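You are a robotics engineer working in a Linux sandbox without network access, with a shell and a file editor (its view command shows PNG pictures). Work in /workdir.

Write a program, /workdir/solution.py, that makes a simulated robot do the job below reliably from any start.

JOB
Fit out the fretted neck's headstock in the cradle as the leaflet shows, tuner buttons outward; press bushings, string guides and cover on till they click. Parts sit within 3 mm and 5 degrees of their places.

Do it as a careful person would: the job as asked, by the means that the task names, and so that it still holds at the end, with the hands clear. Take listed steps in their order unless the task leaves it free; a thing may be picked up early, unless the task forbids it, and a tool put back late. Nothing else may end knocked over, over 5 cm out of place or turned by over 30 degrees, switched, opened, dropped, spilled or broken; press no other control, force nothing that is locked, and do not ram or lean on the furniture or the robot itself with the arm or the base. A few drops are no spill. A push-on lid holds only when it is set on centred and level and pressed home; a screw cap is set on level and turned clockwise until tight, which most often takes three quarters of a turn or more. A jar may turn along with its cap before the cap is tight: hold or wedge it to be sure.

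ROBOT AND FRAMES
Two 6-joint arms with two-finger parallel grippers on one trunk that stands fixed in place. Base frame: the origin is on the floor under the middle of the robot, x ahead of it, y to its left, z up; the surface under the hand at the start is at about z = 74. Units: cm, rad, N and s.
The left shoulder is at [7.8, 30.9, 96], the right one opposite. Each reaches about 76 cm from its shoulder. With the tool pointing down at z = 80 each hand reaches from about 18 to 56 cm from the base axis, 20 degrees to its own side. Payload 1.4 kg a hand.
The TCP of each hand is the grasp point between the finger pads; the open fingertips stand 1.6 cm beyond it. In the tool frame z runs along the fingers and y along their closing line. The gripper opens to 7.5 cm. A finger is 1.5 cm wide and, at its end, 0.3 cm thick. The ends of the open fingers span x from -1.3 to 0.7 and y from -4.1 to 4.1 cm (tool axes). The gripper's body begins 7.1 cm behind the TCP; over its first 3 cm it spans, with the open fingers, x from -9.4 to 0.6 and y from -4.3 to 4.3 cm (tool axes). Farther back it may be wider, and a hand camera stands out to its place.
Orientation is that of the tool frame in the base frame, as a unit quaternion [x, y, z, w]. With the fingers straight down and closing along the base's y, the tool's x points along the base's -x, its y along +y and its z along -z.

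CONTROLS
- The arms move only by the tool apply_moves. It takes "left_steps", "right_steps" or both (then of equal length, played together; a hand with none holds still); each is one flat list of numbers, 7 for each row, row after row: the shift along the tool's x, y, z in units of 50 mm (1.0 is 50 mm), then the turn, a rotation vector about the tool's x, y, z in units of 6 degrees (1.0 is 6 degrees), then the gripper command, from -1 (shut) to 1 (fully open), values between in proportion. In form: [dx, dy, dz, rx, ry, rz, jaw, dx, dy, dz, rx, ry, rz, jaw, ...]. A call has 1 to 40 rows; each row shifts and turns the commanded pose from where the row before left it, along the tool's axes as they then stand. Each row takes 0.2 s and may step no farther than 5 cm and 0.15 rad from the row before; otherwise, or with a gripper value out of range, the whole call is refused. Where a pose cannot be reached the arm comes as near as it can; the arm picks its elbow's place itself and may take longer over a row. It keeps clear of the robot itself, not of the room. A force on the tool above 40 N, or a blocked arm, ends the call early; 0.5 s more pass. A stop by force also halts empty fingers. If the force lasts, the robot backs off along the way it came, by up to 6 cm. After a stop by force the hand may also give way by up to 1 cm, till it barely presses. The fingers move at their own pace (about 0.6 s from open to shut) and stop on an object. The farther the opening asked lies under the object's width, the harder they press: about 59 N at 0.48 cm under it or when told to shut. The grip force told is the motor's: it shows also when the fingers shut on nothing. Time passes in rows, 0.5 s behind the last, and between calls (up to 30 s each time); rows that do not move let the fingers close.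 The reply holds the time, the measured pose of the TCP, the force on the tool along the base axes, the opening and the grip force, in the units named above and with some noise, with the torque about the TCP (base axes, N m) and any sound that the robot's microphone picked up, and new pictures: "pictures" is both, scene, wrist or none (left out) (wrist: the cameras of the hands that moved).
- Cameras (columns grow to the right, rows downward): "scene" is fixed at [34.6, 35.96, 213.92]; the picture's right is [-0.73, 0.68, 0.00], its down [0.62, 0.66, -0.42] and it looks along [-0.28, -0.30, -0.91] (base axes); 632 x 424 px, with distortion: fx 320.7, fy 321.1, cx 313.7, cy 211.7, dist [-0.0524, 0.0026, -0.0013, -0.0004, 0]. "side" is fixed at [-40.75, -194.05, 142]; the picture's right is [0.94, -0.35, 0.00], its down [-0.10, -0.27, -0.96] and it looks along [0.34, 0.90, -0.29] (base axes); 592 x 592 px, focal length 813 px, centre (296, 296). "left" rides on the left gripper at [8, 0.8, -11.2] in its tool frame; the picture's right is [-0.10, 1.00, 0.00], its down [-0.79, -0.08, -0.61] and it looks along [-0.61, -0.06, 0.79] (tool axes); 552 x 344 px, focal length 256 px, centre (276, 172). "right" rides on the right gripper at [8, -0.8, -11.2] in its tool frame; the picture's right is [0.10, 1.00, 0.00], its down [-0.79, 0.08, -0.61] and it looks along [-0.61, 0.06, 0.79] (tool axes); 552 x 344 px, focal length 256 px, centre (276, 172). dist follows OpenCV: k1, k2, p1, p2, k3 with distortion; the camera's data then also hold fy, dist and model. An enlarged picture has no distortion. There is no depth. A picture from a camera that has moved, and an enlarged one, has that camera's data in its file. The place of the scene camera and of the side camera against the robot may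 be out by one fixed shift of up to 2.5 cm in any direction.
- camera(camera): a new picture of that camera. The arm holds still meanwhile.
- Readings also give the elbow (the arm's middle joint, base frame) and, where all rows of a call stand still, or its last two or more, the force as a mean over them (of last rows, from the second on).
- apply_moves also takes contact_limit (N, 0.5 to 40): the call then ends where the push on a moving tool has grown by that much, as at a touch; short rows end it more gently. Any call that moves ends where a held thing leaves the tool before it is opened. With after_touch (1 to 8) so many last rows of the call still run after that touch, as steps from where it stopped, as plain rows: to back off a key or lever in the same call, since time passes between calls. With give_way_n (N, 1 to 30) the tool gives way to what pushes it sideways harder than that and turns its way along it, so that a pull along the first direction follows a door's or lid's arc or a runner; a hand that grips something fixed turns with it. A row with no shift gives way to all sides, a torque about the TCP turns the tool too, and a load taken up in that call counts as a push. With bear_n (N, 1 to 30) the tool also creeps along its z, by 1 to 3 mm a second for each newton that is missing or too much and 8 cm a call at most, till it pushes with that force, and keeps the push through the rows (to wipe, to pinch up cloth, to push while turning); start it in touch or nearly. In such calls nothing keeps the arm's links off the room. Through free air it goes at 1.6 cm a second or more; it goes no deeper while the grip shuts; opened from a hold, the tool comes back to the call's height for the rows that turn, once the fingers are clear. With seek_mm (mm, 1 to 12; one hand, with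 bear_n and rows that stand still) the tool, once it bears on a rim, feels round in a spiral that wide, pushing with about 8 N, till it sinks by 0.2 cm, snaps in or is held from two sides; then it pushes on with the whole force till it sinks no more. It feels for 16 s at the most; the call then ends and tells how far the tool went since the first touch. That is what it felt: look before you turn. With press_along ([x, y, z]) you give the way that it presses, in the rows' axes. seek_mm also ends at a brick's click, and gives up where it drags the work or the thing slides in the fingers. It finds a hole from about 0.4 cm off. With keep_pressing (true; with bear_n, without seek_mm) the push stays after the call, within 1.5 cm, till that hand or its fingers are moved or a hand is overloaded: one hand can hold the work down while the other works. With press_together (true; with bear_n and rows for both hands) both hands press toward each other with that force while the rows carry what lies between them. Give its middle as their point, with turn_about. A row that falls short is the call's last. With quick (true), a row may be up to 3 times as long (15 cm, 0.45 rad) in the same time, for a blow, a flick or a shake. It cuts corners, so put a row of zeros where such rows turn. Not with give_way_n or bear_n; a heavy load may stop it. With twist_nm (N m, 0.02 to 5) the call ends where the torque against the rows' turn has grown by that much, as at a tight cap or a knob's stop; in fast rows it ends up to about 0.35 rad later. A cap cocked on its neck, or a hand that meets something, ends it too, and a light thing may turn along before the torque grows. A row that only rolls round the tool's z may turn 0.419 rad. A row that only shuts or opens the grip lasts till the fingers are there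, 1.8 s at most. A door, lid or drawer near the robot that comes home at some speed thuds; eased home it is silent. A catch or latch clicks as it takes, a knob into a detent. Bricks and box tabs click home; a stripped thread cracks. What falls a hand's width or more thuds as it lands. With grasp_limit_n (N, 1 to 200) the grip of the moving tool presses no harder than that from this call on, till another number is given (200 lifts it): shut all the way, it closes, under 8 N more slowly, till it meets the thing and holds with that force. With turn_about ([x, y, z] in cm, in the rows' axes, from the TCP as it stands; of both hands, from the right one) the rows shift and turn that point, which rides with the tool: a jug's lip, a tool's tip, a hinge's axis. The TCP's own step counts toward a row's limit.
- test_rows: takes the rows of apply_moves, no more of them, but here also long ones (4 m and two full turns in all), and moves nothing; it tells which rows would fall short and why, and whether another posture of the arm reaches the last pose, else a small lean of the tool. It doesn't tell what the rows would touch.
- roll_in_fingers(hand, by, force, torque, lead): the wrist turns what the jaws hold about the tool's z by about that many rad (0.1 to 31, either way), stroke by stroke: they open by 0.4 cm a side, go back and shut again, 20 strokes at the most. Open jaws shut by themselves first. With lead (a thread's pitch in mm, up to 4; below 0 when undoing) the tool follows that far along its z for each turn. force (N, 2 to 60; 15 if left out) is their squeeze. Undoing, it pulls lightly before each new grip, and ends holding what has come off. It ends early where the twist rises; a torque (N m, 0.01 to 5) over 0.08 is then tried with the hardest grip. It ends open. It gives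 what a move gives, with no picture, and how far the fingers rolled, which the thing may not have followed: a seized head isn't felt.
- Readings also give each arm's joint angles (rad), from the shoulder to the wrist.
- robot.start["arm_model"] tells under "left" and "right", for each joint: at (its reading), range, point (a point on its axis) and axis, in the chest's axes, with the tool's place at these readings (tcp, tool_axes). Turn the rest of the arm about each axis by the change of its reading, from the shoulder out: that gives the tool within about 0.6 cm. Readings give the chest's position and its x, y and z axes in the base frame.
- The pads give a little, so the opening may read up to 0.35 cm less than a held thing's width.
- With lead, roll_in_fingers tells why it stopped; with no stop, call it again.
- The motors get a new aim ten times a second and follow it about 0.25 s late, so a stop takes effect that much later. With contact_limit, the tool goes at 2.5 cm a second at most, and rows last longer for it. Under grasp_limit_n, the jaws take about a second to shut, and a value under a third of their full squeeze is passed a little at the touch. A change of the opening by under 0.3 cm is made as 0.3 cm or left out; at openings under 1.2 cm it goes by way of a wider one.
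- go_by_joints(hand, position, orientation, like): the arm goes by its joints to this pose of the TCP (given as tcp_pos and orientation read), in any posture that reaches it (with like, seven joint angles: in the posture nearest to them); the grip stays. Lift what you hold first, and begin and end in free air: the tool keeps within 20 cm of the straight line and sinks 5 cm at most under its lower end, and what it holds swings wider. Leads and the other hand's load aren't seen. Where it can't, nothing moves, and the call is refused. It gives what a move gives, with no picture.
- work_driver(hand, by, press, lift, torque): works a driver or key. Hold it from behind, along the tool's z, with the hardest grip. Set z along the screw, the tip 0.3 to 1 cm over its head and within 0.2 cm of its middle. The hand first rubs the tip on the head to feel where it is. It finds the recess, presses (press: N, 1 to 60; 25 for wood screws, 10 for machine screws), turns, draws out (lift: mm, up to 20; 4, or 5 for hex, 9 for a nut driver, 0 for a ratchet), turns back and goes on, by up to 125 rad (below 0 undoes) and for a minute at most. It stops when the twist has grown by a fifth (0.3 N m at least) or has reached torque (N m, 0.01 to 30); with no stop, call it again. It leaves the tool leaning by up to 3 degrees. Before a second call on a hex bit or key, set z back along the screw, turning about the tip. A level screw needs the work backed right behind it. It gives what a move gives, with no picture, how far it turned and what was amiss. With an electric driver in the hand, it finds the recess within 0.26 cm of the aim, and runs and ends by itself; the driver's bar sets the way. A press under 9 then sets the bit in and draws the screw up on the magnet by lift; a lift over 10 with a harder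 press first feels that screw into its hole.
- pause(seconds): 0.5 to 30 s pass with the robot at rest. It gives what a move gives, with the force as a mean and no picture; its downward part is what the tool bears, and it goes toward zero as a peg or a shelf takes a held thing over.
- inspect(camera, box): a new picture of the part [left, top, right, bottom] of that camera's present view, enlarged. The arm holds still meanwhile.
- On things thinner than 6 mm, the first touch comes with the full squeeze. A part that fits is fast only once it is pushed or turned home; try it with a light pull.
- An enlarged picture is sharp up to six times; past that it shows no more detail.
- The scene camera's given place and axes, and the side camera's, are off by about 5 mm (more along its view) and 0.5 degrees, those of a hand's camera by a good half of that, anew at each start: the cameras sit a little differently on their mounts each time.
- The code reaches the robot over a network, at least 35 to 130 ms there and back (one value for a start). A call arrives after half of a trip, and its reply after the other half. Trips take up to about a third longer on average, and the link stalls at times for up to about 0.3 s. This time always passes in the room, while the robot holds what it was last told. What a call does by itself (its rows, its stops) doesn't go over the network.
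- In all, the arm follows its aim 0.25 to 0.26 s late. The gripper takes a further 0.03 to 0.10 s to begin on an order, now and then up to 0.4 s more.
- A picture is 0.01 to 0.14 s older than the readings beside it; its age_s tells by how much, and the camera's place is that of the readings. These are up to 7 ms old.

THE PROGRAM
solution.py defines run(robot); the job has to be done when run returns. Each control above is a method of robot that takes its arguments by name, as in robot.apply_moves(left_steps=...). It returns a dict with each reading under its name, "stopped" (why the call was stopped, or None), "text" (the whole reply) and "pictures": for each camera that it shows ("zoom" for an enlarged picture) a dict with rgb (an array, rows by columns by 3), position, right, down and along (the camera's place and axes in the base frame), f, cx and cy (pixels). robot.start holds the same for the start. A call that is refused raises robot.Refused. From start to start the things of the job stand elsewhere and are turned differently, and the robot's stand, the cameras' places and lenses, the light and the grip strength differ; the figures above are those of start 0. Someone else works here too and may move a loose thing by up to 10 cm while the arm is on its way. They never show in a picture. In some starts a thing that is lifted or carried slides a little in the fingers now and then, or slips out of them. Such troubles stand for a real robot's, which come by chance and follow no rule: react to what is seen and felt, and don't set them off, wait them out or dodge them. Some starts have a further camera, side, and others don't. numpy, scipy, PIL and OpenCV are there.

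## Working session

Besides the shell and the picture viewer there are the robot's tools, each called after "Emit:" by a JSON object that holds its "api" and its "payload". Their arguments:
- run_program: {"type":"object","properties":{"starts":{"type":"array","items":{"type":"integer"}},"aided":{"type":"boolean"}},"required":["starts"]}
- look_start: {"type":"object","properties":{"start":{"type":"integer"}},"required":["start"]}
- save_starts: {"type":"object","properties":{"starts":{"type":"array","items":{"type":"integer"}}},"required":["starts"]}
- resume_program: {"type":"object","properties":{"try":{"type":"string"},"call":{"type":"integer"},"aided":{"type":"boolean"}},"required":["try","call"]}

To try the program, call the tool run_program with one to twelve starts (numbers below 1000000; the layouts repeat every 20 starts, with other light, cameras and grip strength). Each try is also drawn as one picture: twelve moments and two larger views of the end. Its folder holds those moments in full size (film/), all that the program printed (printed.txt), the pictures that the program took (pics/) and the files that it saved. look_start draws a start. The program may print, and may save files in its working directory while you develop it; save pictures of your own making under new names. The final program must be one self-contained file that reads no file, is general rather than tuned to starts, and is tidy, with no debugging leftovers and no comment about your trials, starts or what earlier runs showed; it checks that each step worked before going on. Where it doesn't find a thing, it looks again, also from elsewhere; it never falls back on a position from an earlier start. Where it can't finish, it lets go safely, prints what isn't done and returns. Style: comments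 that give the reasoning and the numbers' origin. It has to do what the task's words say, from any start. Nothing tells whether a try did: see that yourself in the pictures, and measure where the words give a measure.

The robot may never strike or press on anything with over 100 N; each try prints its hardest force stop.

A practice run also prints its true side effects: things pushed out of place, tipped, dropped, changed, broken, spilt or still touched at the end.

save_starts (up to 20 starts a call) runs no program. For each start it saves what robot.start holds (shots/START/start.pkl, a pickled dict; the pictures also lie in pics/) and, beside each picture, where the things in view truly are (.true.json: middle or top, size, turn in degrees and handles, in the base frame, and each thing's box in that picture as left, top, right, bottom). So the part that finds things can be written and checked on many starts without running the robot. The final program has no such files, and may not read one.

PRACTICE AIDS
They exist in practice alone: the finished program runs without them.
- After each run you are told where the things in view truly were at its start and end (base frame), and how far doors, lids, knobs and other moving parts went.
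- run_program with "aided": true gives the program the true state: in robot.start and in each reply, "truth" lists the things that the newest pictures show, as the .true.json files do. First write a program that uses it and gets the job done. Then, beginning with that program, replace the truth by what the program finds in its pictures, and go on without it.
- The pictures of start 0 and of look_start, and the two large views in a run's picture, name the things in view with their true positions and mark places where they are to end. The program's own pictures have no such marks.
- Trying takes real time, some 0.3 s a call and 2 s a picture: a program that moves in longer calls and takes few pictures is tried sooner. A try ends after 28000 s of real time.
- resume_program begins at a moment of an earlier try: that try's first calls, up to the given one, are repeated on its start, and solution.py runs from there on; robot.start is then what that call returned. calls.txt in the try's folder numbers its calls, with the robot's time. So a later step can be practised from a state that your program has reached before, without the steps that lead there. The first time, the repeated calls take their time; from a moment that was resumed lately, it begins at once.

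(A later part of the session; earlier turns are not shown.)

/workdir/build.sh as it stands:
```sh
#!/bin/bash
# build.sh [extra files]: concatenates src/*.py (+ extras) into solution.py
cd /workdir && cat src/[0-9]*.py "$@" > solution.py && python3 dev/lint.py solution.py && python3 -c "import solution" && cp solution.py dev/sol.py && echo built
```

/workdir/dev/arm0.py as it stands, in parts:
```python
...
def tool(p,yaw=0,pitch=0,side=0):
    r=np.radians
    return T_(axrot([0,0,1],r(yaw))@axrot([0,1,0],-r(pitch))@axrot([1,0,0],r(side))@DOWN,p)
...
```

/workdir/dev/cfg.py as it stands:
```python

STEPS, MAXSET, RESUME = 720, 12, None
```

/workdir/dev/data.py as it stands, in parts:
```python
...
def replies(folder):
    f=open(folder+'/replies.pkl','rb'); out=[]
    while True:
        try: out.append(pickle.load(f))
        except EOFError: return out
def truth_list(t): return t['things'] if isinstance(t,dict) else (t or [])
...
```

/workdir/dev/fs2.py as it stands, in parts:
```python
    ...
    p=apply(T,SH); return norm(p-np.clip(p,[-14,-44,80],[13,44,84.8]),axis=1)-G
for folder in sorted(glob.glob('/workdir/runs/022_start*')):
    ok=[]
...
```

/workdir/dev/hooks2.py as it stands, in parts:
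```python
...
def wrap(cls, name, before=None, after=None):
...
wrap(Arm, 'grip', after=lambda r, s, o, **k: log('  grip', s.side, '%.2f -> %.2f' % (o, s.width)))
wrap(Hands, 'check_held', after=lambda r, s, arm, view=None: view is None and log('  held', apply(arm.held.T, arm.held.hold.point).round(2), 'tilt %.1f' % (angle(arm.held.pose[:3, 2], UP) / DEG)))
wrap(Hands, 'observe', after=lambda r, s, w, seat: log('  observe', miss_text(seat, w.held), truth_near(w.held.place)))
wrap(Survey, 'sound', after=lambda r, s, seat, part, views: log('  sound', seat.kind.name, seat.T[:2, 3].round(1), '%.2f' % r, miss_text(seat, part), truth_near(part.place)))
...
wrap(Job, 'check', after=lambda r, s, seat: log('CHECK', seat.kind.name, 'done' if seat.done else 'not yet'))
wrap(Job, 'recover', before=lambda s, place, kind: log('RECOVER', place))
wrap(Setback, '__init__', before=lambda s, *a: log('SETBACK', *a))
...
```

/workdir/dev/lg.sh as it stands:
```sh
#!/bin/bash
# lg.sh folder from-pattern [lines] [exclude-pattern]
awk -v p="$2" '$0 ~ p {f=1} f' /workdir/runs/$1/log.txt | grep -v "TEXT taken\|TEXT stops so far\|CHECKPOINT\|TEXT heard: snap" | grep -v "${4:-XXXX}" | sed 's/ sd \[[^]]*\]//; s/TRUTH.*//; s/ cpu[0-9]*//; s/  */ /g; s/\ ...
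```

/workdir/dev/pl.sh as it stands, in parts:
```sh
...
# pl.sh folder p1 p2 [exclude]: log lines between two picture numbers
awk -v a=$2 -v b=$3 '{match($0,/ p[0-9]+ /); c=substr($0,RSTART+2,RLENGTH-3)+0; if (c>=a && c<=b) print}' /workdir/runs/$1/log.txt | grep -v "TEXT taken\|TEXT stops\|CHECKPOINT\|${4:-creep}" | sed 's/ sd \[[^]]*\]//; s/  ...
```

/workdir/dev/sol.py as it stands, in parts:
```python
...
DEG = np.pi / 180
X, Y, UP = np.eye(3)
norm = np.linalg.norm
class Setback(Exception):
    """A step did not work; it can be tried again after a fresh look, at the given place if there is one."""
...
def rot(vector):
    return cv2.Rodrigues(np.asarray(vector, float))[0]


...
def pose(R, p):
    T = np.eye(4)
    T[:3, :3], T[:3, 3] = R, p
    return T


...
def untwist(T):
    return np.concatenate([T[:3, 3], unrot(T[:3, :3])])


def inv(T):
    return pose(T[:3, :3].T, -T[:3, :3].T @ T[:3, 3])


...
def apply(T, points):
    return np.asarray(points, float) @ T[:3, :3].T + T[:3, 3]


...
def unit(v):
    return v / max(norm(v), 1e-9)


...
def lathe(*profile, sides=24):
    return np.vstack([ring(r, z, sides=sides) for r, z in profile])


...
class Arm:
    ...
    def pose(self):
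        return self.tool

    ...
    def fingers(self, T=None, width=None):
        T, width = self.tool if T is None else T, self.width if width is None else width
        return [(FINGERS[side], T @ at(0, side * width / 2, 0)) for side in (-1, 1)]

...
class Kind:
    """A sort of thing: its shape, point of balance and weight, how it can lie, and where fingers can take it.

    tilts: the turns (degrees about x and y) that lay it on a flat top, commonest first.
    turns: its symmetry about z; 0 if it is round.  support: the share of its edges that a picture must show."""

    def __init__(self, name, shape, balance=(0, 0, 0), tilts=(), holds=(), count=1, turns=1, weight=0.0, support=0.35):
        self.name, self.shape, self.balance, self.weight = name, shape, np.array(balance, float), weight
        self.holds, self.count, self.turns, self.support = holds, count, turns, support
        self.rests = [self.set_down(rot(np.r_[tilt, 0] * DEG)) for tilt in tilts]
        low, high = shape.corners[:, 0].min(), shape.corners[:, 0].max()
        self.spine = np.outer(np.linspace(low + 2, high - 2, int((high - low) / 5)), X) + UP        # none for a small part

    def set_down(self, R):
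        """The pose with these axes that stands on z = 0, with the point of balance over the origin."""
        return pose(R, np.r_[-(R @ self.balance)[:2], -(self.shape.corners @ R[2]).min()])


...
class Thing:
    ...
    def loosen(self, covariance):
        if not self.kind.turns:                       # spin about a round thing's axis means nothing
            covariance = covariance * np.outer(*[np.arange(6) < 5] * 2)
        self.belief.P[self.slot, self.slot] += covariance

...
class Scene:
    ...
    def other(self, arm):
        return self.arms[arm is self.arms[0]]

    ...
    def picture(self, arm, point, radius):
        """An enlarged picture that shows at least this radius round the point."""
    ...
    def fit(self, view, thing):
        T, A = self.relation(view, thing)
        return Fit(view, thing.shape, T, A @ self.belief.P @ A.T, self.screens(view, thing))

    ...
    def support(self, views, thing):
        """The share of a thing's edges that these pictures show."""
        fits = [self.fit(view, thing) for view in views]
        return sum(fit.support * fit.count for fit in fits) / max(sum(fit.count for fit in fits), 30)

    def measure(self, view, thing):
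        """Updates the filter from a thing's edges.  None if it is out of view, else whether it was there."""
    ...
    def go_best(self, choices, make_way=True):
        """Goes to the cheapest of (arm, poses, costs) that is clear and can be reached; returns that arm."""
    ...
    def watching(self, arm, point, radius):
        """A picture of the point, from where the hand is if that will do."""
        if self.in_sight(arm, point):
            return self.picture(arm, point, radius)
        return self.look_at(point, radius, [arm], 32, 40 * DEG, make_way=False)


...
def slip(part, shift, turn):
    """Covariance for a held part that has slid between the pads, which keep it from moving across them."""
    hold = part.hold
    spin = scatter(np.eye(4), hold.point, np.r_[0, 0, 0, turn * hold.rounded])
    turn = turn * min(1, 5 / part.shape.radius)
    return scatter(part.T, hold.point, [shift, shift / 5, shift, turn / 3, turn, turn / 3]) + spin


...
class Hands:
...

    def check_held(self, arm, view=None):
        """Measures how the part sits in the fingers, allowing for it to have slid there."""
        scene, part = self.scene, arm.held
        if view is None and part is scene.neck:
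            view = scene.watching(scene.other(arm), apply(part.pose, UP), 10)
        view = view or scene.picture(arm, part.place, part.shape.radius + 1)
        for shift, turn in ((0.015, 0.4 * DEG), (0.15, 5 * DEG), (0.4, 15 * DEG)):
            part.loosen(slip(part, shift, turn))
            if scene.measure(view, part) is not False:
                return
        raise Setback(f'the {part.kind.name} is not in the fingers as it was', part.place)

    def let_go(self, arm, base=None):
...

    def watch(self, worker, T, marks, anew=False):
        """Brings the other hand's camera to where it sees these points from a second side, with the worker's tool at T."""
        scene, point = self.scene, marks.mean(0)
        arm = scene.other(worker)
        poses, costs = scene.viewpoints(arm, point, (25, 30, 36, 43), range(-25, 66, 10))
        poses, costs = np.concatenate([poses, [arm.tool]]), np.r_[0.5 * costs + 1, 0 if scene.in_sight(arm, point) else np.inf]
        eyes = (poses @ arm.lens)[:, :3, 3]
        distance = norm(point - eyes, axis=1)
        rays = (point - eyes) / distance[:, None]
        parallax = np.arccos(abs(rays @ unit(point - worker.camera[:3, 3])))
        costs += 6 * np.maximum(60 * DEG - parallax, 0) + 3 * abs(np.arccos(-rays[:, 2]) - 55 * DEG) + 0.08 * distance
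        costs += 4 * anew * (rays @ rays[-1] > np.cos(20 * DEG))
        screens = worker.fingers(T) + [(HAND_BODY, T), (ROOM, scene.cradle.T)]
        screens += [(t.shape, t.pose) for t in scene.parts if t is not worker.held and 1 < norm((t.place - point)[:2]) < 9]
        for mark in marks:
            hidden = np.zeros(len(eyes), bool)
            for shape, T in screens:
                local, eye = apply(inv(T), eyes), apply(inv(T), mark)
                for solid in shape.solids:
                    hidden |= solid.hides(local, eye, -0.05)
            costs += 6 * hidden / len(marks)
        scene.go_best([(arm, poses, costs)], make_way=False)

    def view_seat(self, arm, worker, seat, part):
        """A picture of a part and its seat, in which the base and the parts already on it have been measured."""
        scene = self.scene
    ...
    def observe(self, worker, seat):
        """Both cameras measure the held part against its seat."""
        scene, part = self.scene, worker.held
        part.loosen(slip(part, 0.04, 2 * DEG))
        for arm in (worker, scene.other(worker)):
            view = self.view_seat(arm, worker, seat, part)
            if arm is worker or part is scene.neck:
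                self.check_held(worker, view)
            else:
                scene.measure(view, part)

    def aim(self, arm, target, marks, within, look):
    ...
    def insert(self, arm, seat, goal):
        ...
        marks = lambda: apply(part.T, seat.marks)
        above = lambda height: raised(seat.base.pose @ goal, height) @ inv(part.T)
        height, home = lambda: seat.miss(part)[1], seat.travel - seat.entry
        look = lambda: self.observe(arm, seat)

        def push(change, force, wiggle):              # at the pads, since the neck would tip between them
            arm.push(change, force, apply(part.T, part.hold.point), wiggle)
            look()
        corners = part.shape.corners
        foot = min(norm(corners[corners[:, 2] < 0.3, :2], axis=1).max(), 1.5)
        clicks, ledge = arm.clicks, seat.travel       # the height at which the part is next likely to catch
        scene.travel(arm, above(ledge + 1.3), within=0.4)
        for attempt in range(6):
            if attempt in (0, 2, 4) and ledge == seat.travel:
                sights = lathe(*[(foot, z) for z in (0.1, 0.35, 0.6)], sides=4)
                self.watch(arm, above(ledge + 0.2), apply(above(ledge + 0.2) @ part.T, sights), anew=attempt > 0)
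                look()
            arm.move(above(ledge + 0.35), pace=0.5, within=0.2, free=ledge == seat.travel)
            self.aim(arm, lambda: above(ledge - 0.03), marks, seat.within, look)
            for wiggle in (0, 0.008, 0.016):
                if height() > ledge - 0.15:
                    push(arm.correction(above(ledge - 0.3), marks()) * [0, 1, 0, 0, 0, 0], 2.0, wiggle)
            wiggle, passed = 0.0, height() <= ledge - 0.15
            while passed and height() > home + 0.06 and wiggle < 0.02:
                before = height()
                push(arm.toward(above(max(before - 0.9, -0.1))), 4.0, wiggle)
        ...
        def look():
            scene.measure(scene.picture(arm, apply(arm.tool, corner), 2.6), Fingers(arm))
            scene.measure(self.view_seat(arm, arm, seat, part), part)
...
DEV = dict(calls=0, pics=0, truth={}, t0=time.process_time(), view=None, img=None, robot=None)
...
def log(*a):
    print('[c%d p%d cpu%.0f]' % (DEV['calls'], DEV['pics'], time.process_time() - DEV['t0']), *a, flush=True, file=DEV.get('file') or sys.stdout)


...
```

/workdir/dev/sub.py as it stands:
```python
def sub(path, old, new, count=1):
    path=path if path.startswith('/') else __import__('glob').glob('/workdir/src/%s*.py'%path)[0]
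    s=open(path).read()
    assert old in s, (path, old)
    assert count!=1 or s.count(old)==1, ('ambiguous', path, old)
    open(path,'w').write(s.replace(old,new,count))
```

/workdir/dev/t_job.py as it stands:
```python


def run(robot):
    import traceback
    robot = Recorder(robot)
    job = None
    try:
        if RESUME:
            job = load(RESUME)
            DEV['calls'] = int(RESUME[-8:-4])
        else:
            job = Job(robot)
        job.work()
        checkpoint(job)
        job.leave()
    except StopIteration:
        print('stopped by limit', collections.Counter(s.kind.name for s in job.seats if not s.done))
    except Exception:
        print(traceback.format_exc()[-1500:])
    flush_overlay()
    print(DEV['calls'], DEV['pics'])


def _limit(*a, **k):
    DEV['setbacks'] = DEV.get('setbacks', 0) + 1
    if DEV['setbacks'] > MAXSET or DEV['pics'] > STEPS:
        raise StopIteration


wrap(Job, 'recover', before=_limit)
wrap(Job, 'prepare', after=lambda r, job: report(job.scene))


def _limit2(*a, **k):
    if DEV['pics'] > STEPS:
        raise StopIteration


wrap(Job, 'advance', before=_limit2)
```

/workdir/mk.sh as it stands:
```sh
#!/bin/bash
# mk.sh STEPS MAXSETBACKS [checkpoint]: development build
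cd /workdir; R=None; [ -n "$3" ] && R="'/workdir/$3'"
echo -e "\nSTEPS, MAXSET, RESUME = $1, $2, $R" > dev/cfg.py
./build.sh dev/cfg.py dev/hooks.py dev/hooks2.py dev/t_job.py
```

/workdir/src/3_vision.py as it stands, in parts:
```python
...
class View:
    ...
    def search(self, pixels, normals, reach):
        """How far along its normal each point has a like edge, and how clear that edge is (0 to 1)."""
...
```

```bash
cd /workdir/dev && cat > /tmp/f3.py <<'EOF'
from sub import sub
sub('9a', '''    def check_held(self, arm, view=None):
        """Measures how the part sits in the fingers, allowing for it to have slid there."""
        scene, part = self.scene, arm.held
        if view is None and part is scene.neck:
            view = scene.watching(scene.other(arm), apply(part.pose, UP), 10)
        view = view or scene.picture(arm, part.place, part.shape.radius + 1)
        for shift, turn in ((0.015, 0.4 * DEG), (0.15, 5 * DEG), (0.4, 15 * DEG)):
            part.loosen(slip(part, shift, turn))
            if scene.measure(view, part) is not False:
                return
        raise Setback(f'the {part.kind.name} is not in the fingers as it was', part.place)
''', '''    def check_held(self, arm, views=()):
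        """Measures how the part sits in the fingers.  Returns whether every picture showed it."""
        scene, part = self.scene, arm.held
        if not views and part is scene.neck:
            views = [scene.watching(scene.other(arm), apply(part.pose, UP), 10)]
        views = views or [scene.picture(arm, part.place, part.shape.radius + 1)]
        part.loosen(slip(part, 0.04, 2 * DEG))
        if any(fit.count and (fit.support < 0.45 or fit.surprise > 4) for fit in (scene.fit(view, part) for view in views)):
            self.follow_slide(part, views)
        seen = [scene.measure(view, part) for view in views]
        if seen[0] is False or part is scene.neck and False in seen:
            raise Setback(f'the {part.kind.name} is not in the fingers as it was', part.place)
        return all(seen)

    def follow_slide(self, part, views):
        """Tries the ways in which a part can slide and swing between the pads, and takes one that fits clearly better."""
        scene, T, P = self.scene, part.T, self.scene.belief.P
        point, down = apply(T, part.hold.point), unit(-part.holder.tool[2, :3] * [1, 0, 1])
        swings = [rot(turn * DEG * min(1, 5 / part.shape.radius) * Y) for turn in (0, -9, 9, -18, 18)]
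        tries = [(pose(R, point + slide * down - R @ point) @ T, 1) for slide in np.arange(-1, 6) * 0.3 for R in swings] + [(T, 3)]
        best = scene.support(views, part) + 0.17, T, P            # chance alone gains up to 0.13
        for part.T, wide in tries:
            scene.belief.P = P.copy()
            part.loosen(slip(part, 0.14 * wide, 5 * DEG * wide))
            best = max(best, (scene.support(views, part), part.T, scene.belief.P), key=lambda entry: entry[0])
        _, part.T, scene.belief.P = best
''')
sub('9a', '''        """Both cameras measure the held part against its seat."""
        scene, part = self.scene, worker.held
        part.loosen(slip(part, 0.04, 2 * DEG))
        for arm in (worker, scene.other(worker)):
            view = self.view_seat(arm, worker, seat, part)
            if arm is worker or part is scene.neck:
                self.check_held(worker, view)
            else:
                scene.measure(view, part)
''', '''        """Both cameras measure the held part against its seat.  Returns whether both saw it."""
        return self.check_held(worker, [self.view_seat(arm, worker, seat, worker.held) for arm in (worker, self.scene.other(worker))])
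''')
sub('9a', '''        corners = part.shape.corners
        foot = min(norm(corners[corners[:, 2] < 0.3, :2], axis=1).max(), 1.5)
''', '''        corners = part.shape.corners
        foot = min(norm(corners[corners[:, 2] < 0.3, :2], axis=1).max(), 1.5)
        sights = lathe(*[(foot, z) for z in (0.1, 0.35, 0.6, 0.85)], sides=4)
''')
sub('9a', '''            if attempt in (0, 2, 4) and ledge == seat.travel:
                sights = lathe(*[(foot, z) for z in (0.1, 0.35, 0.6)], sides=4)
                self.watch(arm, above(ledge + 0.2), apply(above(ledge + 0.2) @ part.T, sights), anew=attempt > 0)
                look()
''', '''            for _ in range(3 if attempt in (0, 2, 4) and ledge == seat.travel else 0):
                spent.append(self.watch(arm, above(ledge + 0.2), apply(above(ledge + 0.2) @ part.T, sights), spent))
                if look():
                    break
''')
sub('9a', """        clicks, ledge = arm.clicks, seat.travel       # the height at which the part is next likely to catch
""", """        clicks, spent = arm.clicks, []
        ledge = seat.travel                           # the height at which the part is next likely to catch
""")
sub('9a', '''    def watch(self, worker, T, marks, anew=False):
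        """Brings the other hand's camera to where it sees these points from a second side, with the worker's tool at T."""
''', '''    def watch(self, worker, T, marks, spent=()):
        """Brings the other hand's camera to where it sees these points from a second side, with the worker's tool at T.

        Returns its line of sight; those that are spent have been tried and are avoided."""
''')
sub('9a', """        costs += 4 * anew * (rays @ rays[-1] > np.cos(20 * DEG))
""", """        costs += sum(4 * (rays @ ray > np.cos(15 * DEG)) for ray in spent)
""")
sub('9a', """        scene.go_best([(arm, poses, costs)], make_way=False)

    def view_seat""", """        scene.go_best([(arm, poses, costs)], make_way=False)
        return unit(point - arm.camera[:3, 3])

    def view_seat""")
sub('/workdir/dev/hooks2.py', "after=lambda r, s, arm, view=None: view is None and", "after=lambda r, s, arm, views=(): not views and")
sub('/workdir/dev/hooks2.py', "log('  observe', miss_text", "log('  observe' if r else '  observe ONE-EYED', miss_text")
sub('/workdir/dev/hooks2.py', "wrap(Job, 'recover',", """wrap(Hands, 'follow_slide', before=lambda s, part, views: DEV.update(T=part.T), after=lambda r, s, part, views: part.T is not DEV['T'] and log('  SLIDE', (untwist(part.T @ inv(DEV['T'])) * [1, 1, 1, 57, 57, 57]).round(2), 'support %.2f' % s.scene.support(views, part)))
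wrap(Arm, 'rejoin', before=lambda s: log('    rejoin', s.side, 'centre', (s.centre * 1000).round(), 'lag', ((s.aim - s.q) * 1000).round()), after=lambda r, s: s.lost and log('    REFUSED rejoin'))
wrap(Job, 'recover',""")
EOF
python3 - < /tmp/f3.py; cd ..; ./mk.sh 720 12; cd dev; grep -h "  sound" ../runs/022_start*/log.txt | head -3
python3 - <<'EOF'
import re,glob,collections,numpy as np
N={'machine head':'machine head','bushing':'tuner bushing','string guide':'string guide','nut':'slotted bone nut','cover':'truss rod cover','neck':'fretted neck'}
by=collections.defaultdict(list)
for f in sorted(glob.glob('/workdir/runs/02[12]_start*/log.txt')):
    for l in open(f):
        m=re.search(r'p(\d+) cpu.* sound ([a-z ]+) \[[^]]*\] ([-\d.]+) xy',l)
        if m: by[m.group(2)].append(float(m.group(3)))
for k,v in by.items():
    v=np.sort(v); print(k,len(v),np.histogram(v,np.arange(0,1.01,0.05))[0])
EOF
```

```text
built
[c174 p75 cpu27]   sound machine head [-3.8  2.4] 0.70 xy [-0.045  0.028] h 0.010 tilt 0.6 turn 1.6 sd [0.019 0.017 0.019 0.479 0.5   0.458] TRUTH machine head [44.1, -6.9, 77.9] yaw 88.0 tilt 0
[c234 p94 cpu30]   sound machine head [0.  2.4] 0.74 xy [-0.051  0.014] h -0.008 tilt 0.5 turn 0.1 sd [0.018 0.016 0.017 0.478 0.494 0.448] TRUTH machine head [44.1, -3.2, 77.9] yaw 90.0 tilt 0
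[c295 p112 cpu33]   sound machine head [-3.8 -2.4] 0.65 xy [0.046 0.08 ] h 0.026 tilt 0.6 turn 0.2 sd [0.017 0.018 0.018 0.471 0.494 0.492] TRUTH machine head [51.5, -6.9, 77.9] yaw -90.0 tilt 0
machine head 653 [ 33  44  43   1  19  18   0   0  10  56  70  27  14  85  81 108  41   3
   0   0]
neck 40 [ 0  0  0  0  0  0  0  0  0  0  0  0  0  0  4 17 16  3  0  0]
bushing 218 [ 0  0  0  0  2 14 11  0  0  0  0  0 13 61 74 41  2  0  0  0]
string guide 95 [ 0  0 18 12  9  2  1  0  0  4 26 17  4  2  0  0  0  0  0  0]
cover 28 [0 0 0 0 0 0 2 2 0 0 0 0 0 0 0 1 8 7 8 0]
nut 33 [ 0  0  0  0  0  0  1  2  3  1  0  0  0  2  4 13  7  0  0  0]
```

```bash
cd /workdir/dev && grep -H "  sound machine head .*\] 0\.\(4\|5[0-2]\)" ../runs/02[12]_start*/log.txt | sed 's/.*runs\///; s/\/log.txt//; s/ sd \[[^]]*\]//; s/machine head/MH/g; s/ cpu[0-9]*//' | cut -c1-170 | awk 'NR%4==1' | head -24;  grep -H "  sound nut .*\] 0\.[3-6]" ../runs/02[12]_start*/log.txt | sed 's/.*runs\///; s/\/log.txt//; s/ sd \[[^]]*\]//; s/machine head/MH/g; s/ cpu[0-9]*//' | cut -c1-190
```

```text
021_start10:[c428 p159]   sound MH [-3.8 -2.4] 0.46 xy [-0.064 -0.047] h 0.001 tilt 0.3 turn 0.3 TRUTH MH [56.4, -2.1, 77.9] yaw -90.0 tilt 0
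021_start10:[c485 p173]   sound MH [-3.8 -2.4] 0.50 xy [-0.08  -0.039] h 0.017 tilt 0.4 turn 0.1 TRUTH MH [56.4, -2.1, 77.9] yaw -90.0 tilt 0
021_start11:[c417 p150]   sound MH [ 0.  -2.4] 0.48 xy [-0.004  0.022] h 0.150 tilt 0.7 turn 0.6 TRUTH MH [46.5, 1.8, 77.9] yaw -91.0 tilt 0
021_start11:[c483 p171]   sound MH [-3.8  2.4] 0.44 xy [-0.07   0.092] h 0.041 tilt 0.5 turn 0.1 TRUTH MH [39.1, -1.9, 77.9] yaw 90.0 tilt 0
021_start14:[c419 p156]   sound MH [ 3.8 -2.4] 0.50 xy [ 0.018 -0.003] h 0.055 tilt 0.2 turn 0.3 TRUTH MH [56.5, 15.6, 77.9] yaw -90.0 tilt 0
021_start14:[c542 p197]   sound MH [-3.8 -2.4] 0.44 xy [0.002 0.05 ] h -0.003 tilt 0.3 turn 0.4 TRUTH MH [56.4, 8.0, 77.9] yaw -90.0 tilt 0
021_start14:[c542 p197]   sound MH [0.  2.4] 0.52 xy [-0.017 -0.001] h -0.013 tilt 0.7 turn 0.0 TRUTH MH [49.1, 11.8, 77.9] yaw 90.0 tilt 0
021_start14:[c626 p225]   sound MH [ 3.8 -2.4] 0.50 xy [ 0.047 -0.008] h 0.030 tilt 0.3 turn 0.1 TRUTH MH [56.5, 15.6, 77.9] yaw -90.0 tilt 0
021_start8:[c640 p227]   sound MH [ 3.8 -2.4] 0.49 xy [-0.075 -0.004] h 0.016 tilt 0.5 turn 0.3 TRUTH MH [51.3, 5.6, 77.9] yaw -90.0 tilt 0
021_start8:[c688 p239]   sound MH [0.  2.4] 0.47 xy [-0.104  0.069] h 0.122 tilt 0.9 turn 0.0 TRUTH MH [44.1, 1.9, 77.9] yaw 90.0 tilt 0
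021_start9:[c451 p159]   sound MH [-3.8  2.4] 0.49 xy [0.641 0.695] h 0.167 tilt 1.4 turn 7.3 TRUTH MH [44.1, 3.1, 77.9] yaw 90.0 tilt 0
021_start9:[c546 p177]   sound MH [ 3.8 -2.4] 0.46 xy [-0.036  0.055] h -0.013 tilt 0.2 turn 0.2 TRUTH MH [51.3, 10.6, 77.9] yaw -90.0 tilt 0
021_start9:[c670 p217]   sound MH [ 3.8 -2.4] 0.46 xy [-0.038  0.052] h -0.011 tilt 0.2 turn 0.4 TRUTH MH [51.3, 10.6, 77.9] yaw -90.0 tilt 0
021_start9:[c728 p237]   sound MH [ 3.8 -2.4] 0.46 xy [-0.043  0.042] h 0.010 tilt 0.7 turn 0.1 TRUTH MH [51.3, 10.6, 77.9] yaw -90.0 tilt 0
021_start9:[c945 p317]   sound MH [-3.8 -2.4] 0.49 xy [-0.003  0.02 ] h -0.026 tilt 0.3 turn 0.2 TRUTH MH [51.3, 3.0, 77.9] yaw -90.0 tilt 0
021_start9:[c997 p329]   sound MH [-3.8 -2.4] 0.48 xy [-0.059  0.027] h 0.015 tilt 0.6 turn 0.1 TRUTH MH [51.3, 3.0, 77.9] yaw -90.0 tilt 0
021_start9:[c1247 p415]   sound MH [-3.8 -2.4] 0.43 xy [-0.029  0.018] h 0.031 tilt 0.1 turn 0.3 TRUTH MH [51.3, 3.0, 77.9] yaw -90.0 tilt 0
021_start9:[c1402 p468]   sound MH [ 0.  -2.4] 0.49 xy [-0.071  0.025] h 0.040 tilt 0.5 turn 0.6 TRUTH MH [51.3, 6.8, 77.9] yaw -90.0 tilt 0
021_start9:[c1612 p544]   sound MH [ 0.  -2.4] 0.47 xy [-0.108  0.008] h 0.057 tilt 0.5 turn 0.2 TRUTH MH [51.3, 6.8, 77.9] yaw -90.0 tilt 0
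021_start9:[c1698 p574]   sound MH [ 0.  -2.4] 0.52 xy [-0.009 -0.008] h -0.024 tilt 0.2 turn 0.1 TRUTH MH [51.3, 6.8, 77.9] yaw -90.0 tilt 0
021_start9:[c1757 p588]   sound MH [-3.8 -2.4] 0.50 xy [-0.086 -0.019] h 0.023 tilt 0.3 turn 0.5 TRUTH MH [51.3, 3.0, 77.9] yaw -90.0 tilt 0
021_start9:[c1757 p588]   sound MH [0.  2.4] 0.44 xy [-0.077  0.051] h 0.029 tilt 0.5 turn 0.4 TRUTH MH [44.1, 6.9, 77.9] yaw 90.0 tilt 0
021_start9:[c1896 p639]   sound MH [3.8 2.4] 0.47 xy [-0.103  0.06 ] h 0.114 tilt 0.8 turn 0.6 TRUTH MH [44.1, 10.7, 77.9] yaw 90.0 tilt 0
021_start9:[c2138 p721]   sound MH [-3.8 -2.4] 0.41 xy [-0.058  0.068] h 0.027 tilt 1.1 turn 1.1 TRUTH MH [51.3, 3.0, 77.9] yaw -91.0 tilt 0
021_start10:[c1683 p512]   sound nut [-9.3  0. ] 0.65 xy [-0.43   0.027] h -0.056 tilt 3.4 turn 31.4 TRUTH slotted bone nut [53.1, -7.6, 79.6] yaw 90.0 tilt 0
022_start103:[c1866 p549]   sound nut [-9.3  0. ] 0.40 xy [ 0.038 -0.032] h -0.482 tilt 0.2 turn 0.1 TRUTH tuner bushing [55.3, -7.0, 78.3] yaw 130.0 tilt 0
022_start103:[c1893 p557]   sound nut [-9.3  0. ] 0.39 xy [ 0.048 -0.147] h -0.166 tilt 1.9 turn 0.2 TRUTH tuner bushing [55.3, -7.0, 78.3] yaw 130.0 tilt 0
022_start104:[c1804 p572]   sound nut [-9.3  0. ] 0.34 xy [0. 0.] h -0.000 tilt 0.0 turn 0.0 TRUTH tuner bushing [60.3, -2.1, 78.3] yaw -128.0 tilt 0
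022_start104:[c1850 p581]   sound nut [-9.3  0. ] 0.43 xy [ 0.031 -0.002] h -0.451 tilt 2.6 turn 0.3 TRUTH tuner bushing [60.3, -2.1, 78.3] yaw -128.0 tilt 0
022_start104:[c1873 p585]   sound nut [-9.3  0. ] 0.43 xy [ 0.001 -0.   ] h 0.746 tilt 1.9 turn 0.3 TRUTH tuner bushing [60.3, -2.1, 78.3] yaw -128.0 tilt 0
022_start118:[c1633 p531]   sound nut [-9.3  0. ] 0.38 xy [ 0.062 -0.022] h -0.377 tilt 0.5 turn 0.0 TRUTH truss rod cover [52.9, -3.6, 78.4] yaw 89.0 tilt 0
022_start118:[c1687 p541]   sound nut [-9.3  0. ] 0.45 xy [-0.051  0.037] h -0.526 tilt 2.1 turn 0.0 TRUTH truss rod cover [52.9, -3.6, 78.4] yaw 89.0 tilt 0
```

```bash
cd /workdir/dev && python3 - <<'EOF'
from sub import sub
sub('5', """    turns: its symmetry about z; 0 if it is round.  support: the share of its edges that a picture must show.\"\"\"

    def __init__(self, name, shape, balance=(0, 0, 0), tilts=(), holds=(), count=1, turns=1, weight=0.0, support=0.35):
        self.name, self.shape, self.balance, self.weight = name, shape, np.array(balance, float), weight
        self.holds, self.count, self.turns, self.support = holds, count, turns, support
""", """    turns: its symmetry about z; 0 if it is round.  support: the share of its edges that a picture must show.
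    proof: the share that tells it from its empty seat, whose edges run much the same way.\"\"\"

    def __init__(self, name, shape, balance=(0, 0, 0), tilts=(), holds=(), turns=1, weight=0.0, support=0.35, proof=0.45):
        self.name, self.shape, self.balance, self.weight = name, shape, np.array(balance, float), weight
        self.holds, self.turns, self.support, self.proof = holds, turns, support, proof
""")
EOF
grep -n "\.count\b" ../src/*.py | grep -v "fit.count\|self.count"; grep -n "count=" ../src/*.py
python3 - <<'EOF'
from data import *
import re
for folder in sorted(glob.glob('/workdir/runs/022_start*')):
    last={}
    for r in replies(folder)[-250:]:
        for t in truth_list(r[3].get('truth')):
            if t['centre'][2]>78: last.setdefault(t['name'],{})[(round(t['centre'][0]),round(t['centre'][1]))]=t
    if 'slotted bone nut' not in last: continue
    nut=[t for t in last['slotted bone nut'].values()][-1]
    l=[x for x in open(folder+'/log.txt') if 'sound nut' in x][-2:]
    print(folder[-3:],'nut',nut['centre'],nut['yaw'],'cover',[(t['centre'],t['yaw'],t['tilt']) for t in last.get('truss rod cover',{}).values()][-1:],'guides',[t['centre'][0] for t in last.get('string guide',{}).values()][-2:],'neck',[(t['centre'],t['yaw']) for t in last.get('fretted neck',{}).values()][-1:],[re.search(r'xy (\[.*?\])',x).group(1) for x in l])
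EOF
```

```text
../src/6_evidence.py:140:            if tried.count(kind) < 4 and score > 0.4 * guesses[0][0]:
../src/5_scene.py:76:TUNER = Kind('machine head', tuner_shape(), (0, 0.45, 0.8), [(0, 0), (0, 90), (0, -90), (90, 0), (-138, 0)], count=6,
../src/5_scene.py:78:BUSHING = Kind('bushing', bushing_shape(), (0, 0, 0.82), [(0, 0), (0, 69), (0, 90), (0, 180)], count=6, turns=0,
../src/5_scene.py:81:GUIDE = Kind('string guide', guide_shape(), (0, 0, 1.24), [(0, 90), (0, 69), (0, 180)], count=2, turns=0, support=0.22,
101 nut [57.8, -2.6, 79.6] -91.0 cover [([57.9, 1.4, 78.4], 90.0, 0)] guides [56.7, 59.1] neck [([57.8, -17.6, 78.4], -90.0)] ['[-0.022  0.033]', '[-0.072  0.005]']
102 nut [58.0, -7.4, 80.5] -89.0 cover [([57.9, -3.6, 78.4], -90.0, 0)] guides [59.1, 56.7] neck [([57.9, -22.6, 78.4], -90.0)] ['[-0.028 -0.032]', '[-0.07  -0.002]']
103 nut [52.9, -12.5, 79.6] -90.0 cover [([52.8, -8.6, 79.1], 90.0, 1)] guides [54.1, 51.7] neck [([52.9, -27.5, 78.4], -90.0)] ['[-0.051  0.04 ]', '[-0.022  0.05 ]']
104 nut [57.9, -7.4, 80.5] -89.0 cover [] guides [56.7, 59.1] neck [([57.8, -22.5, 78.4], -90.0)] ['[ 0.081 -0.023]', '[ 0.136 -0.019]']
105 nut [42.8, -7.6, 79.6] 89.0 cover [([42.9, -3.6, 78.4], 90.0, 0)] guides [44.1, 41.7] neck [([42.8, -22.5, 78.4], -90.0)] ['[-0.006  0.009]', '[-0.031  0.002]']
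106 nut [47.8, -12.5, 80.3] -90.0 cover [([47.4, -8.9, 79.2], 90.0, 1)] guides [46.6, 49.0] neck [([47.8, -27.6, 78.4], -90.0)] ['[-0.044  0.012]', '[-0.045 -0.028]']
107 nut [43.1, -17.6, 79.6] -90.0 cover [] guides [44.1, 41.7] neck [([42.9, -32.6, 78.4], -90.0)] ['[0.128 0.015]', '[0.144 0.015]']
113 nut [57.9, -2.6, 79.7] -90.0 cover [([57.9, 1.4, 78.5], -90.0, 0)] guides [59.1, 56.7] neck [([57.9, -17.5, 78.4], -90.0)] ['[ 0.059 -0.005]', '[0.043 0.01 ]']
115 nut [47.7, -2.5, 79.6] 90.0 cover [([48.1, 1.4, 79.5], -90.0, 3)] guides [49.0, 46.6] neck [([47.9, -17.5, 78.4], -90.0)] ['[-0.037  0.048]', '[-0.097  0.022]']
117 nut [53.1, -17.4, 80.7] 91.0 cover [([52.9, -13.5, 78.4], -90.0, 0)] guides [54.1, 51.7] neck [([52.8, -32.5, 78.4], -90.0)] ['[-0.076  0.048]', '[-0.069  0.067]']
118 nut [52.4, -7.6, 80.2] 91.0 cover [([52.9, -3.4, 79.3], 88.0, 1)] guides [54.1, 51.7] neck [([52.8, -22.5, 78.4], -90.0)] ['[-0.006  0.012]', '[-0.03   0.017]']
```

```bash
cd /workdir/dev && python3 - <<'EOF'
from sub import sub
sub('5', " (-138, 0)], count=6,\n", " (-138, 0)], proof=0.4,\n")
sub('5', "count=6, turns=0,", "turns=0,")
sub('5', "count=2, turns=0, support=0.22,", "turns=0, support=0.22, proof=0.38,")
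sub('5', "(180, 0), (90, 0)], turns=2,", "(180, 0), (90, 0)], turns=2, proof=0.55,")
sub('5', "(0, 90), (0, 180)], turns=2,\n", "(0, 90), (0, 180)], turns=2, proof=0.55,\n")
sub('9b', "> 1.3 * seat.kind.support", "> seat.kind.proof")
EOF
./lg.sh 022_start107 "INSERT nut" 40 | cut -c1-160; ./lg.sh 022_start104 "INSERT nut" 60 | tail -22| cut -c1-160
```

```text
p639 INSERT nut [-9.3 0. 1.9]
p639 watch from [25.9 5.6 103.1] worker eye [42.8 -30.5 87.7] [41.88 -17.5 82.79] lean32
p641 observe xy [-0.284 0.059] h 1.584 tilt 3.9 turn 0.1 
p641 move right [42.02 -17.36 82.16] lean28 miss [-0.11 -0.12 -0.25] in 4
p643 observe xy [-0.176 -0.101] h 0.602 tilt 0.8 turn 0.1 
p643 creep [0. 0. 0. -9.1 -3.3 -3. ] got [0.1 -0.7 -0.5 -9.7 -6.7 -5.1] tcp [0.318 0.195 0.099] in 8 left [0. 0. 0. 4.3 4.2 2.2]
p645 observe xy [0.119 0.108] h 0.691 tilt 1.0 turn 0.2 
p645 creep [0. 0. 0. 2.4 4.4 2. ] got [-1.8 -0.7 -0.2 2.9 1.3 0.1] tcp [0.012 -0.107 0.032] in 8 left [0. 0. 0. 1.2 -1.7 -0.9]
p647 observe xy [0.074 0.064] h 0.719 tilt 0.9 turn 0.2 
p647 push 2.0 0 [0. 13.2 0. -0. 0. 0. ] got [1.1 9.3 0.2 -0.6 0.4 -1.1] tcp [-0.109 -0.009 -0.34 ] in 2
p649 observe xy [-0.047 0.03 ] h 0.396 tilt 0.8 turn 0.1 
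p649 push 2.0 0.008 [0. 4.2 0. -0. 0. -0. ] got [-0.2 7.2 -1.1 0.4 0. 0. ] tcp [-0.06 -0.027 -0.239] in 2
p651 observe xy [-0.147 0.033] h 0.138 tilt 1.4 
p651 push 4.0 0.0 [9.6 -0.6 8.7 -20.5 23.2 7.8] got [9.4 -0.8 5.6 -13.6 16.6 11.1] tcp [0.066 0.069 -0.137] in 4
p653 observe xy [-0.058 0.043] h -0.001 tilt 1.3 turn 0.1 
p653 creep [0. -0. 0. -0.7 2.8 -4.4] got [0. 0.3 -0.1 -0.9 0.7 0.6] tcp [0.025 -0.01 -0.017] in 1 left [0. -0. 0. 0.2 1.7 -5. ]
p655 observe xy [-0.048 0.033] h 0.002 tilt 1.6 
p655 let go
p655 grip right 4.97 -> 4.98
p655 move right [42.03 -17.28 83.33] lean27 miss [0.42 0.05 0.22] in 1
p657 sound nut [-9.3 0. ] 0.78 xy [0.128 0.015] h -0.032 tilt 0.2 turn 0.3 
p657 CHECK nut done
p657 REVIEW nut
p659 sound nut [-9.3 0. ] 0.82 xy [0.144 0.015] h 0.007 tilt 0.8 turn 0.4 
p659 seats DDDDDDDDDDDDDDDDD
p605 push 4.0 0.0 [1.3 9.5 -13.1 12.7 3.1 1.9] got [0.6 5.1 -10.6 8.8 4.4 2.9] tcp [0.031 0.037 0.002] in 4
p607 observe xy [0.061 -0.002] h 0.100 tilt 0.4 
p607 push 4.0 0.008 [0.5 6.6 -6.7 6.4 -0.2 0.2] got [-1.6 7.9 -14. 3.5 2.3 -0.5] tcp [0.232 -0.018 0.005] in 6
p609 observe xy [0.255 0.024] h 0.103 tilt 0.6 
p609 push 4.0 0.016 [-0.3 1.1 1.8 7.1 -5.3 2.3] got [0.7 -0.3 5.1 -13.2 7.2 4. ] tcp [0.165 -0.024 -0.011] in 6
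p611 observe xy [0.421 0.027] h 0.103 tilt 1.2 turn 0.3 
p611 creep [0. -0. 0. 19.5 -9.2 -0.9] got [-0.2 -0.1 -2.5 6.3 -3.6 0.5] tcp [-0.078 -0.02 0.012] in 8 left [0. -0. 0. 15.1 -7.9 -0.5]
p613 observe xy [0.327 0.026] h 0.113 tilt 0.9 turn 0.3 
p613 creep [0. -0. 0. 15.1 -7.1 -1.5] got [-5. -0.7 -1.7 5.3 -14.6 -0.2] tcp [-0.02 -0.09 0.016] in 8 left [0. -0. 0. 12.5 -8.4 3.1]
p615 observe xy [0.269 0.018] h 0.115 tilt 0.6 turn 0.1 
p615 creep [0. -0. 0. 12.5 -5. 2.1] got [-5.6 -0.8 -3.7 13.1 -19.6 0.7] tcp [-0.145 -0.111 0.004] in 8 left [0. -0. 0. 3.2 -4.1 5.9]
p617 observe xy [0.097 0.015] h 0.121 tilt 1.3 turn 0.3 
p617 creep [0. -0. 0. 4.9 0.1 6. ] got [0.7 -0.7 0.8 3.3 0.3 3.1] tcp [-0.066 -0.024 -0.012] in 4 left [0. -0. 0. 1.1 -0.2 3.2]
p619 observe xy [0.048 0.007] h 0.124 tilt 1.6 turn 0.1 
p619 let go
p619 grip right 1.27 -> 1.27
p619 move right [58.47 -7.47 83.41] lean34 miss [0.05 -0.01 -0.1 ] in 1
p621 sound nut [-9.3 0. ] 0.76 xy [0.081 -0.023] h 0.034 tilt 1.3 
p621 CHECK nut done
p621 REVIEW nut
p623 sound nut [-9.3 0. ] 0.79 xy [0.136 -0.019] h 0.017 tilt 1.0 turn 0.4 
p623 seats DDDDDDDDDDDDDDDDD
```

```bash
cd /workdir/dev && grep -n "stopped short" ../runs/022_start10[13]/log.txt | cut -c1-110; for a in "101 c9" ; do :; done; awk '/stopped short/{for(i=NR-9;i<NR;i++) print b[i%12]; print} {b[NR%12]=$0}' ../runs/022_start101/log.txt ../runs/022_start103/log.txt | grep -v "TEXT taken\|TEXT stops" | sed 's/ cpu[0-9]*//; s/  */ /g; s/machine head/MH/g' | cut -c1-190
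```

```text
../runs/022_start101/log.txt:217:[c431 p140 cpu36] SETBACK the fingers are stopped short of the machine head [
../runs/022_start101/log.txt:242:[c475 p150 cpu40] SETBACK the fingers are stopped short of the machine head [
../runs/022_start103/log.txt:893:[c1608 p488 cpu92] SETBACK the fingers are stopped short of the cover [60.924
[c409 p136] PLAN MH [65.2 37.1 74.8] left cost 8.5 hold 0 yaw 0 pitch 35 open 1.6 STOPOVER [38.3 11.8 74. ]
[c410 p136] grip left 1.60 -> 1.62
[c415 p137] confirm [65.17 37.1 74.79] in tool [ 4.86 -0.25 6.39] TRUTH MH [65.0, 35.6, 75.9] yaw 130.0 tilt 0
[c419 p137] move left [65.31 37.4 79.83] lean35 miss [ 0.19 -0.01 0.2 ] in 4
[c420 p138] confirm [65.16 37.1 74.79] in tool [ 3.3 -0.25 4.05] TRUTH MH [65.0, 35.6, 75.9] yaw 130.0 tilt 0
[c421 p138] move left [65.3 37.4 77.86] lean35 miss [ 0.12 -0. 0.1 ] in 1
[c422 p139] confirm [65.16 37.1 74.79] in tool [ 2.03 -0.25 2.46] TRUTH MH [65.0, 35.6, 75.9] yaw 130.0 tilt 0
[c430 p139] creep [ 0. 1.1 0. 3.9 3.2 -0.7] got [ 3.2 18.6 -1.7 5.8 11.8 1.3] tcp [-0.424 -0.011 -1.081] in 8 left [ 0. -17.1 0. 0.3 0.2 -0. ]
[c431 p140] confirm [65.17 37.08 74.79] in tool [ 0.97 -0.37 1.85] TRUTH MH [65.0, 35.6, 75.9] yaw 130.0 tilt 0
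[c431 p140] SETBACK the fingers are stopped short of the MH [65.165 37.083 74.79 ]
[c453 p146] confirm [65.17 37.12 74.79] in tool [ 4.35 -0.26 6.33] TRUTH MH [65.0, 35.6, 75.9] yaw 130.0 tilt 0
[c454 p146] move left [65.3 37.41 79.84] lean35 miss [0.08 0.04 0.13] in 1
[c455 p147] confirm [65.17 37.11 74.79] in tool [ 3.14 -0.41 4.11] TRUTH MH [65.0, 35.6, 75.9] yaw 130.0 tilt 0
[c456 p147] move left [65.31 37.4 77.86] lean35 miss [0.22 0.09 0.38] in 1
[c457 p148] confirm [65.17 37.1 74.79] in tool [ 2.31 -0.39 2.64] TRUTH MH [65.0, 35.6, 75.9] yaw 130.0 tilt 0
[c465 p148] creep [ 0. 6.2 0. 5.4 -3.3 1. ] got [ -3.7 5.8 -9.3 14.5 -12.4 -0.7] tcp [-0.167 -0.012 -0.215] in 8 left [ 0. 3.5 0. -0.2 -3.3 0.8]
[c466 p149] confirm [65.16 37.11 74.79] in tool [ 2. -0.16 2.57] TRUTH MH [65.0, 35.6, 75.9] yaw 130.0 tilt 0
[c474 p149] creep [ 0. 3.2 0. -1.1 6.4 -1.7] got [ 0.4 18.3 3.7 0. 2.4 -1. ] tcp [-0.463 0.052 -1.18 ] in 8 left [ 0. -16.7 0. -4.6 -0.1 -0.1]
[c475 p150] confirm [65.15 37.11 74.79] in tool [ 0.91 -0.16 1.88] TRUTH MH [65.0, 35.6, 75.9] yaw 130.0 tilt 0
[c475 p150] SETBACK the fingers are stopped short of the MH [65.153 37.113 74.787]
[c1602 p486] confirm [60.94 12.36 76.12] in tool [2.18 0.34 4.53] TRUTH truss rod cover [60.4, 12.2, 76.0] yaw -135.0 tilt 0
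[c1605 p486] move left [60.59 12.72 78.6 ] lean35 miss [-0.03 -0.12 -0.02] in 3
[c1606 p487] confirm [60.92 12.31 76.13] in tool [1.05 0.02 2.27] TRUTH truss rod cover [60.3, 12.2, 76.0] yaw -137.0 tilt 0
[c1607 p487] move left [60.57 12.68 77.7 ] lean35 miss [-0.59 0.13 -0.51] in 1
[c1608 p488] confirm [60.92 12.28 76.13] in tool [-0.26 0.38 1.44] TRUTH truss rod cover [60.3, 12.2, 76.0] yaw -137.0 tilt 0
[c1608 p488] SETBACK the fingers are stopped short of the cover [60.924 12.283 76.128]
```

```bash
cd /workdir/dev && grep -H "STOPPED" ../runs/022_start*/log.txt | sed 's/.*runs\///; s/\/log.txt//; s/ cpu[0-9]*//' | cut -c1-140; awk '/STOPPED.*40 N/{for(i=NR-8;i<NR;i++) print b[i%12]; print} {b[NR%12]=$0}' ../runs/022_start104/log.txt ../runs/022_start113/log.txt | grep -v "TEXT taken\|TEXT stops" | sed 's/ cpu[0-9]*//; s/  */ /g; s/machine head/MH/g' | cut -c1-190
```

```text
022_start102:[c1385 p424] STOPPED stopped in row 9 (left hand): the arm was blocked (hand on something outside); the commanded pose is now t
022_start102:[c1751 p506] STOPPED stopped in row 9 (right hand): the arm was blocked (hand on something outside); the commanded pose is now 
022_start103:[c1518 p469] STOPPED stopped in row 8 (right hand): the arm was blocked (hand on something outside); the commanded pose is now 
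022_start104:[c1369 p447] STOPPED stopped in row 7 (right hand): the arm was blocked (hand on something outside); the commanded pose is now 
022_start104:[c1788 p569] STOPPED stopped in row 4 (right hand): the force on the tool passed its limit at 40 N (the readings are from after
022_start106:[c925 p296] STOPPED stopped in row 8 (left hand): the arm was blocked (hand on something outside); the commanded pose is now th
022_start106:[c958 p304] STOPPED stopped in row 7 (left hand): the arm was blocked (hand on something outside); the commanded pose is now th
022_start106:[c1160 p361] STOPPED stopped in row 7 (right hand): the arm was blocked (hand on something outside); the commanded pose is now 
022_start113:[c1260 p412] STOPPED stopped in row 7 (left hand): the arm was blocked (hand on something outside); the commanded pose is now t
022_start113:[c1300 p422] STOPPED stopped in row 6 (left hand): the force on the tool passed its limit at 40 N (the readings are from after 
022_start115:[c873 p317] STOPPED stopped in row 7 (left hand): the arm was blocked (hand on something outside); the commanded pose is now th
022_start117:[c688 p232] STOPPED stopped in row 8 (right hand): the arm was blocked (hand on something outside); the commanded pose is now t
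022_start117:[c987 p321] STOPPED stopped in row 9 (right hand): the arm was blocked (hand on something outside); the commanded pose is now t
[c1781 p567] move right [38.69 14.83 77.21] lean35 miss [0.08 0.05 0.04] in 2
[c1782 p568] confirm [39.04 15.09 74.61] in tool [1.16 0.1 2.33] TRUTH slotted bone nut [38.2, 14.8, 74.6] yaw -60.0 tilt 0
[c1783 p568] move right [38.62 14.85 76.3 ] lean35 miss [-0.12 -0.2 -0.22] in 1
[c1784 p569] confirm [39.05 15.07 74.61] in tool [0.25 0.08 1.62] TRUTH slotted bone nut [38.2, 14.8, 74.6] yaw -60.0 tilt 0
[c1788 p569] STOPPED stopped in row 4 (right hand): the force on the tool passed its limit at 40 N (the readings are from after the stop); the commanded pose is now the measured one
[c1295 p422] push 1.0 0 [ 0. 5.5 0. -0. -0. 0. ] got [-0.5 3. -0.1 -4.8 -0.2 0.2] tcp [ 0.078 0.021 -0.124] in 5
[c1298 p422] push 2.0 0 [ 0. 3.9 4.6 -8.4 0. 0. ] got [ 0.5 4.3 -1.5 -18.1 2. -0.5] tcp [ 0.341 -0.146 -0.016] in 3
[c1299 p422] bear 14 got [ -0.1 4.3 5.4 -13.7 1.3 -0.4] tcp [ 0.107 0.002 -0.269] in 1 F [-2.8, 1.0, 9.4] clicks 7
[c1300 p422] STOPPED stopped in row 6 (left hand): the force on the tool passed its limit at 40 N (the readings are from after the stop); the commanded pose is now the measured one
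```

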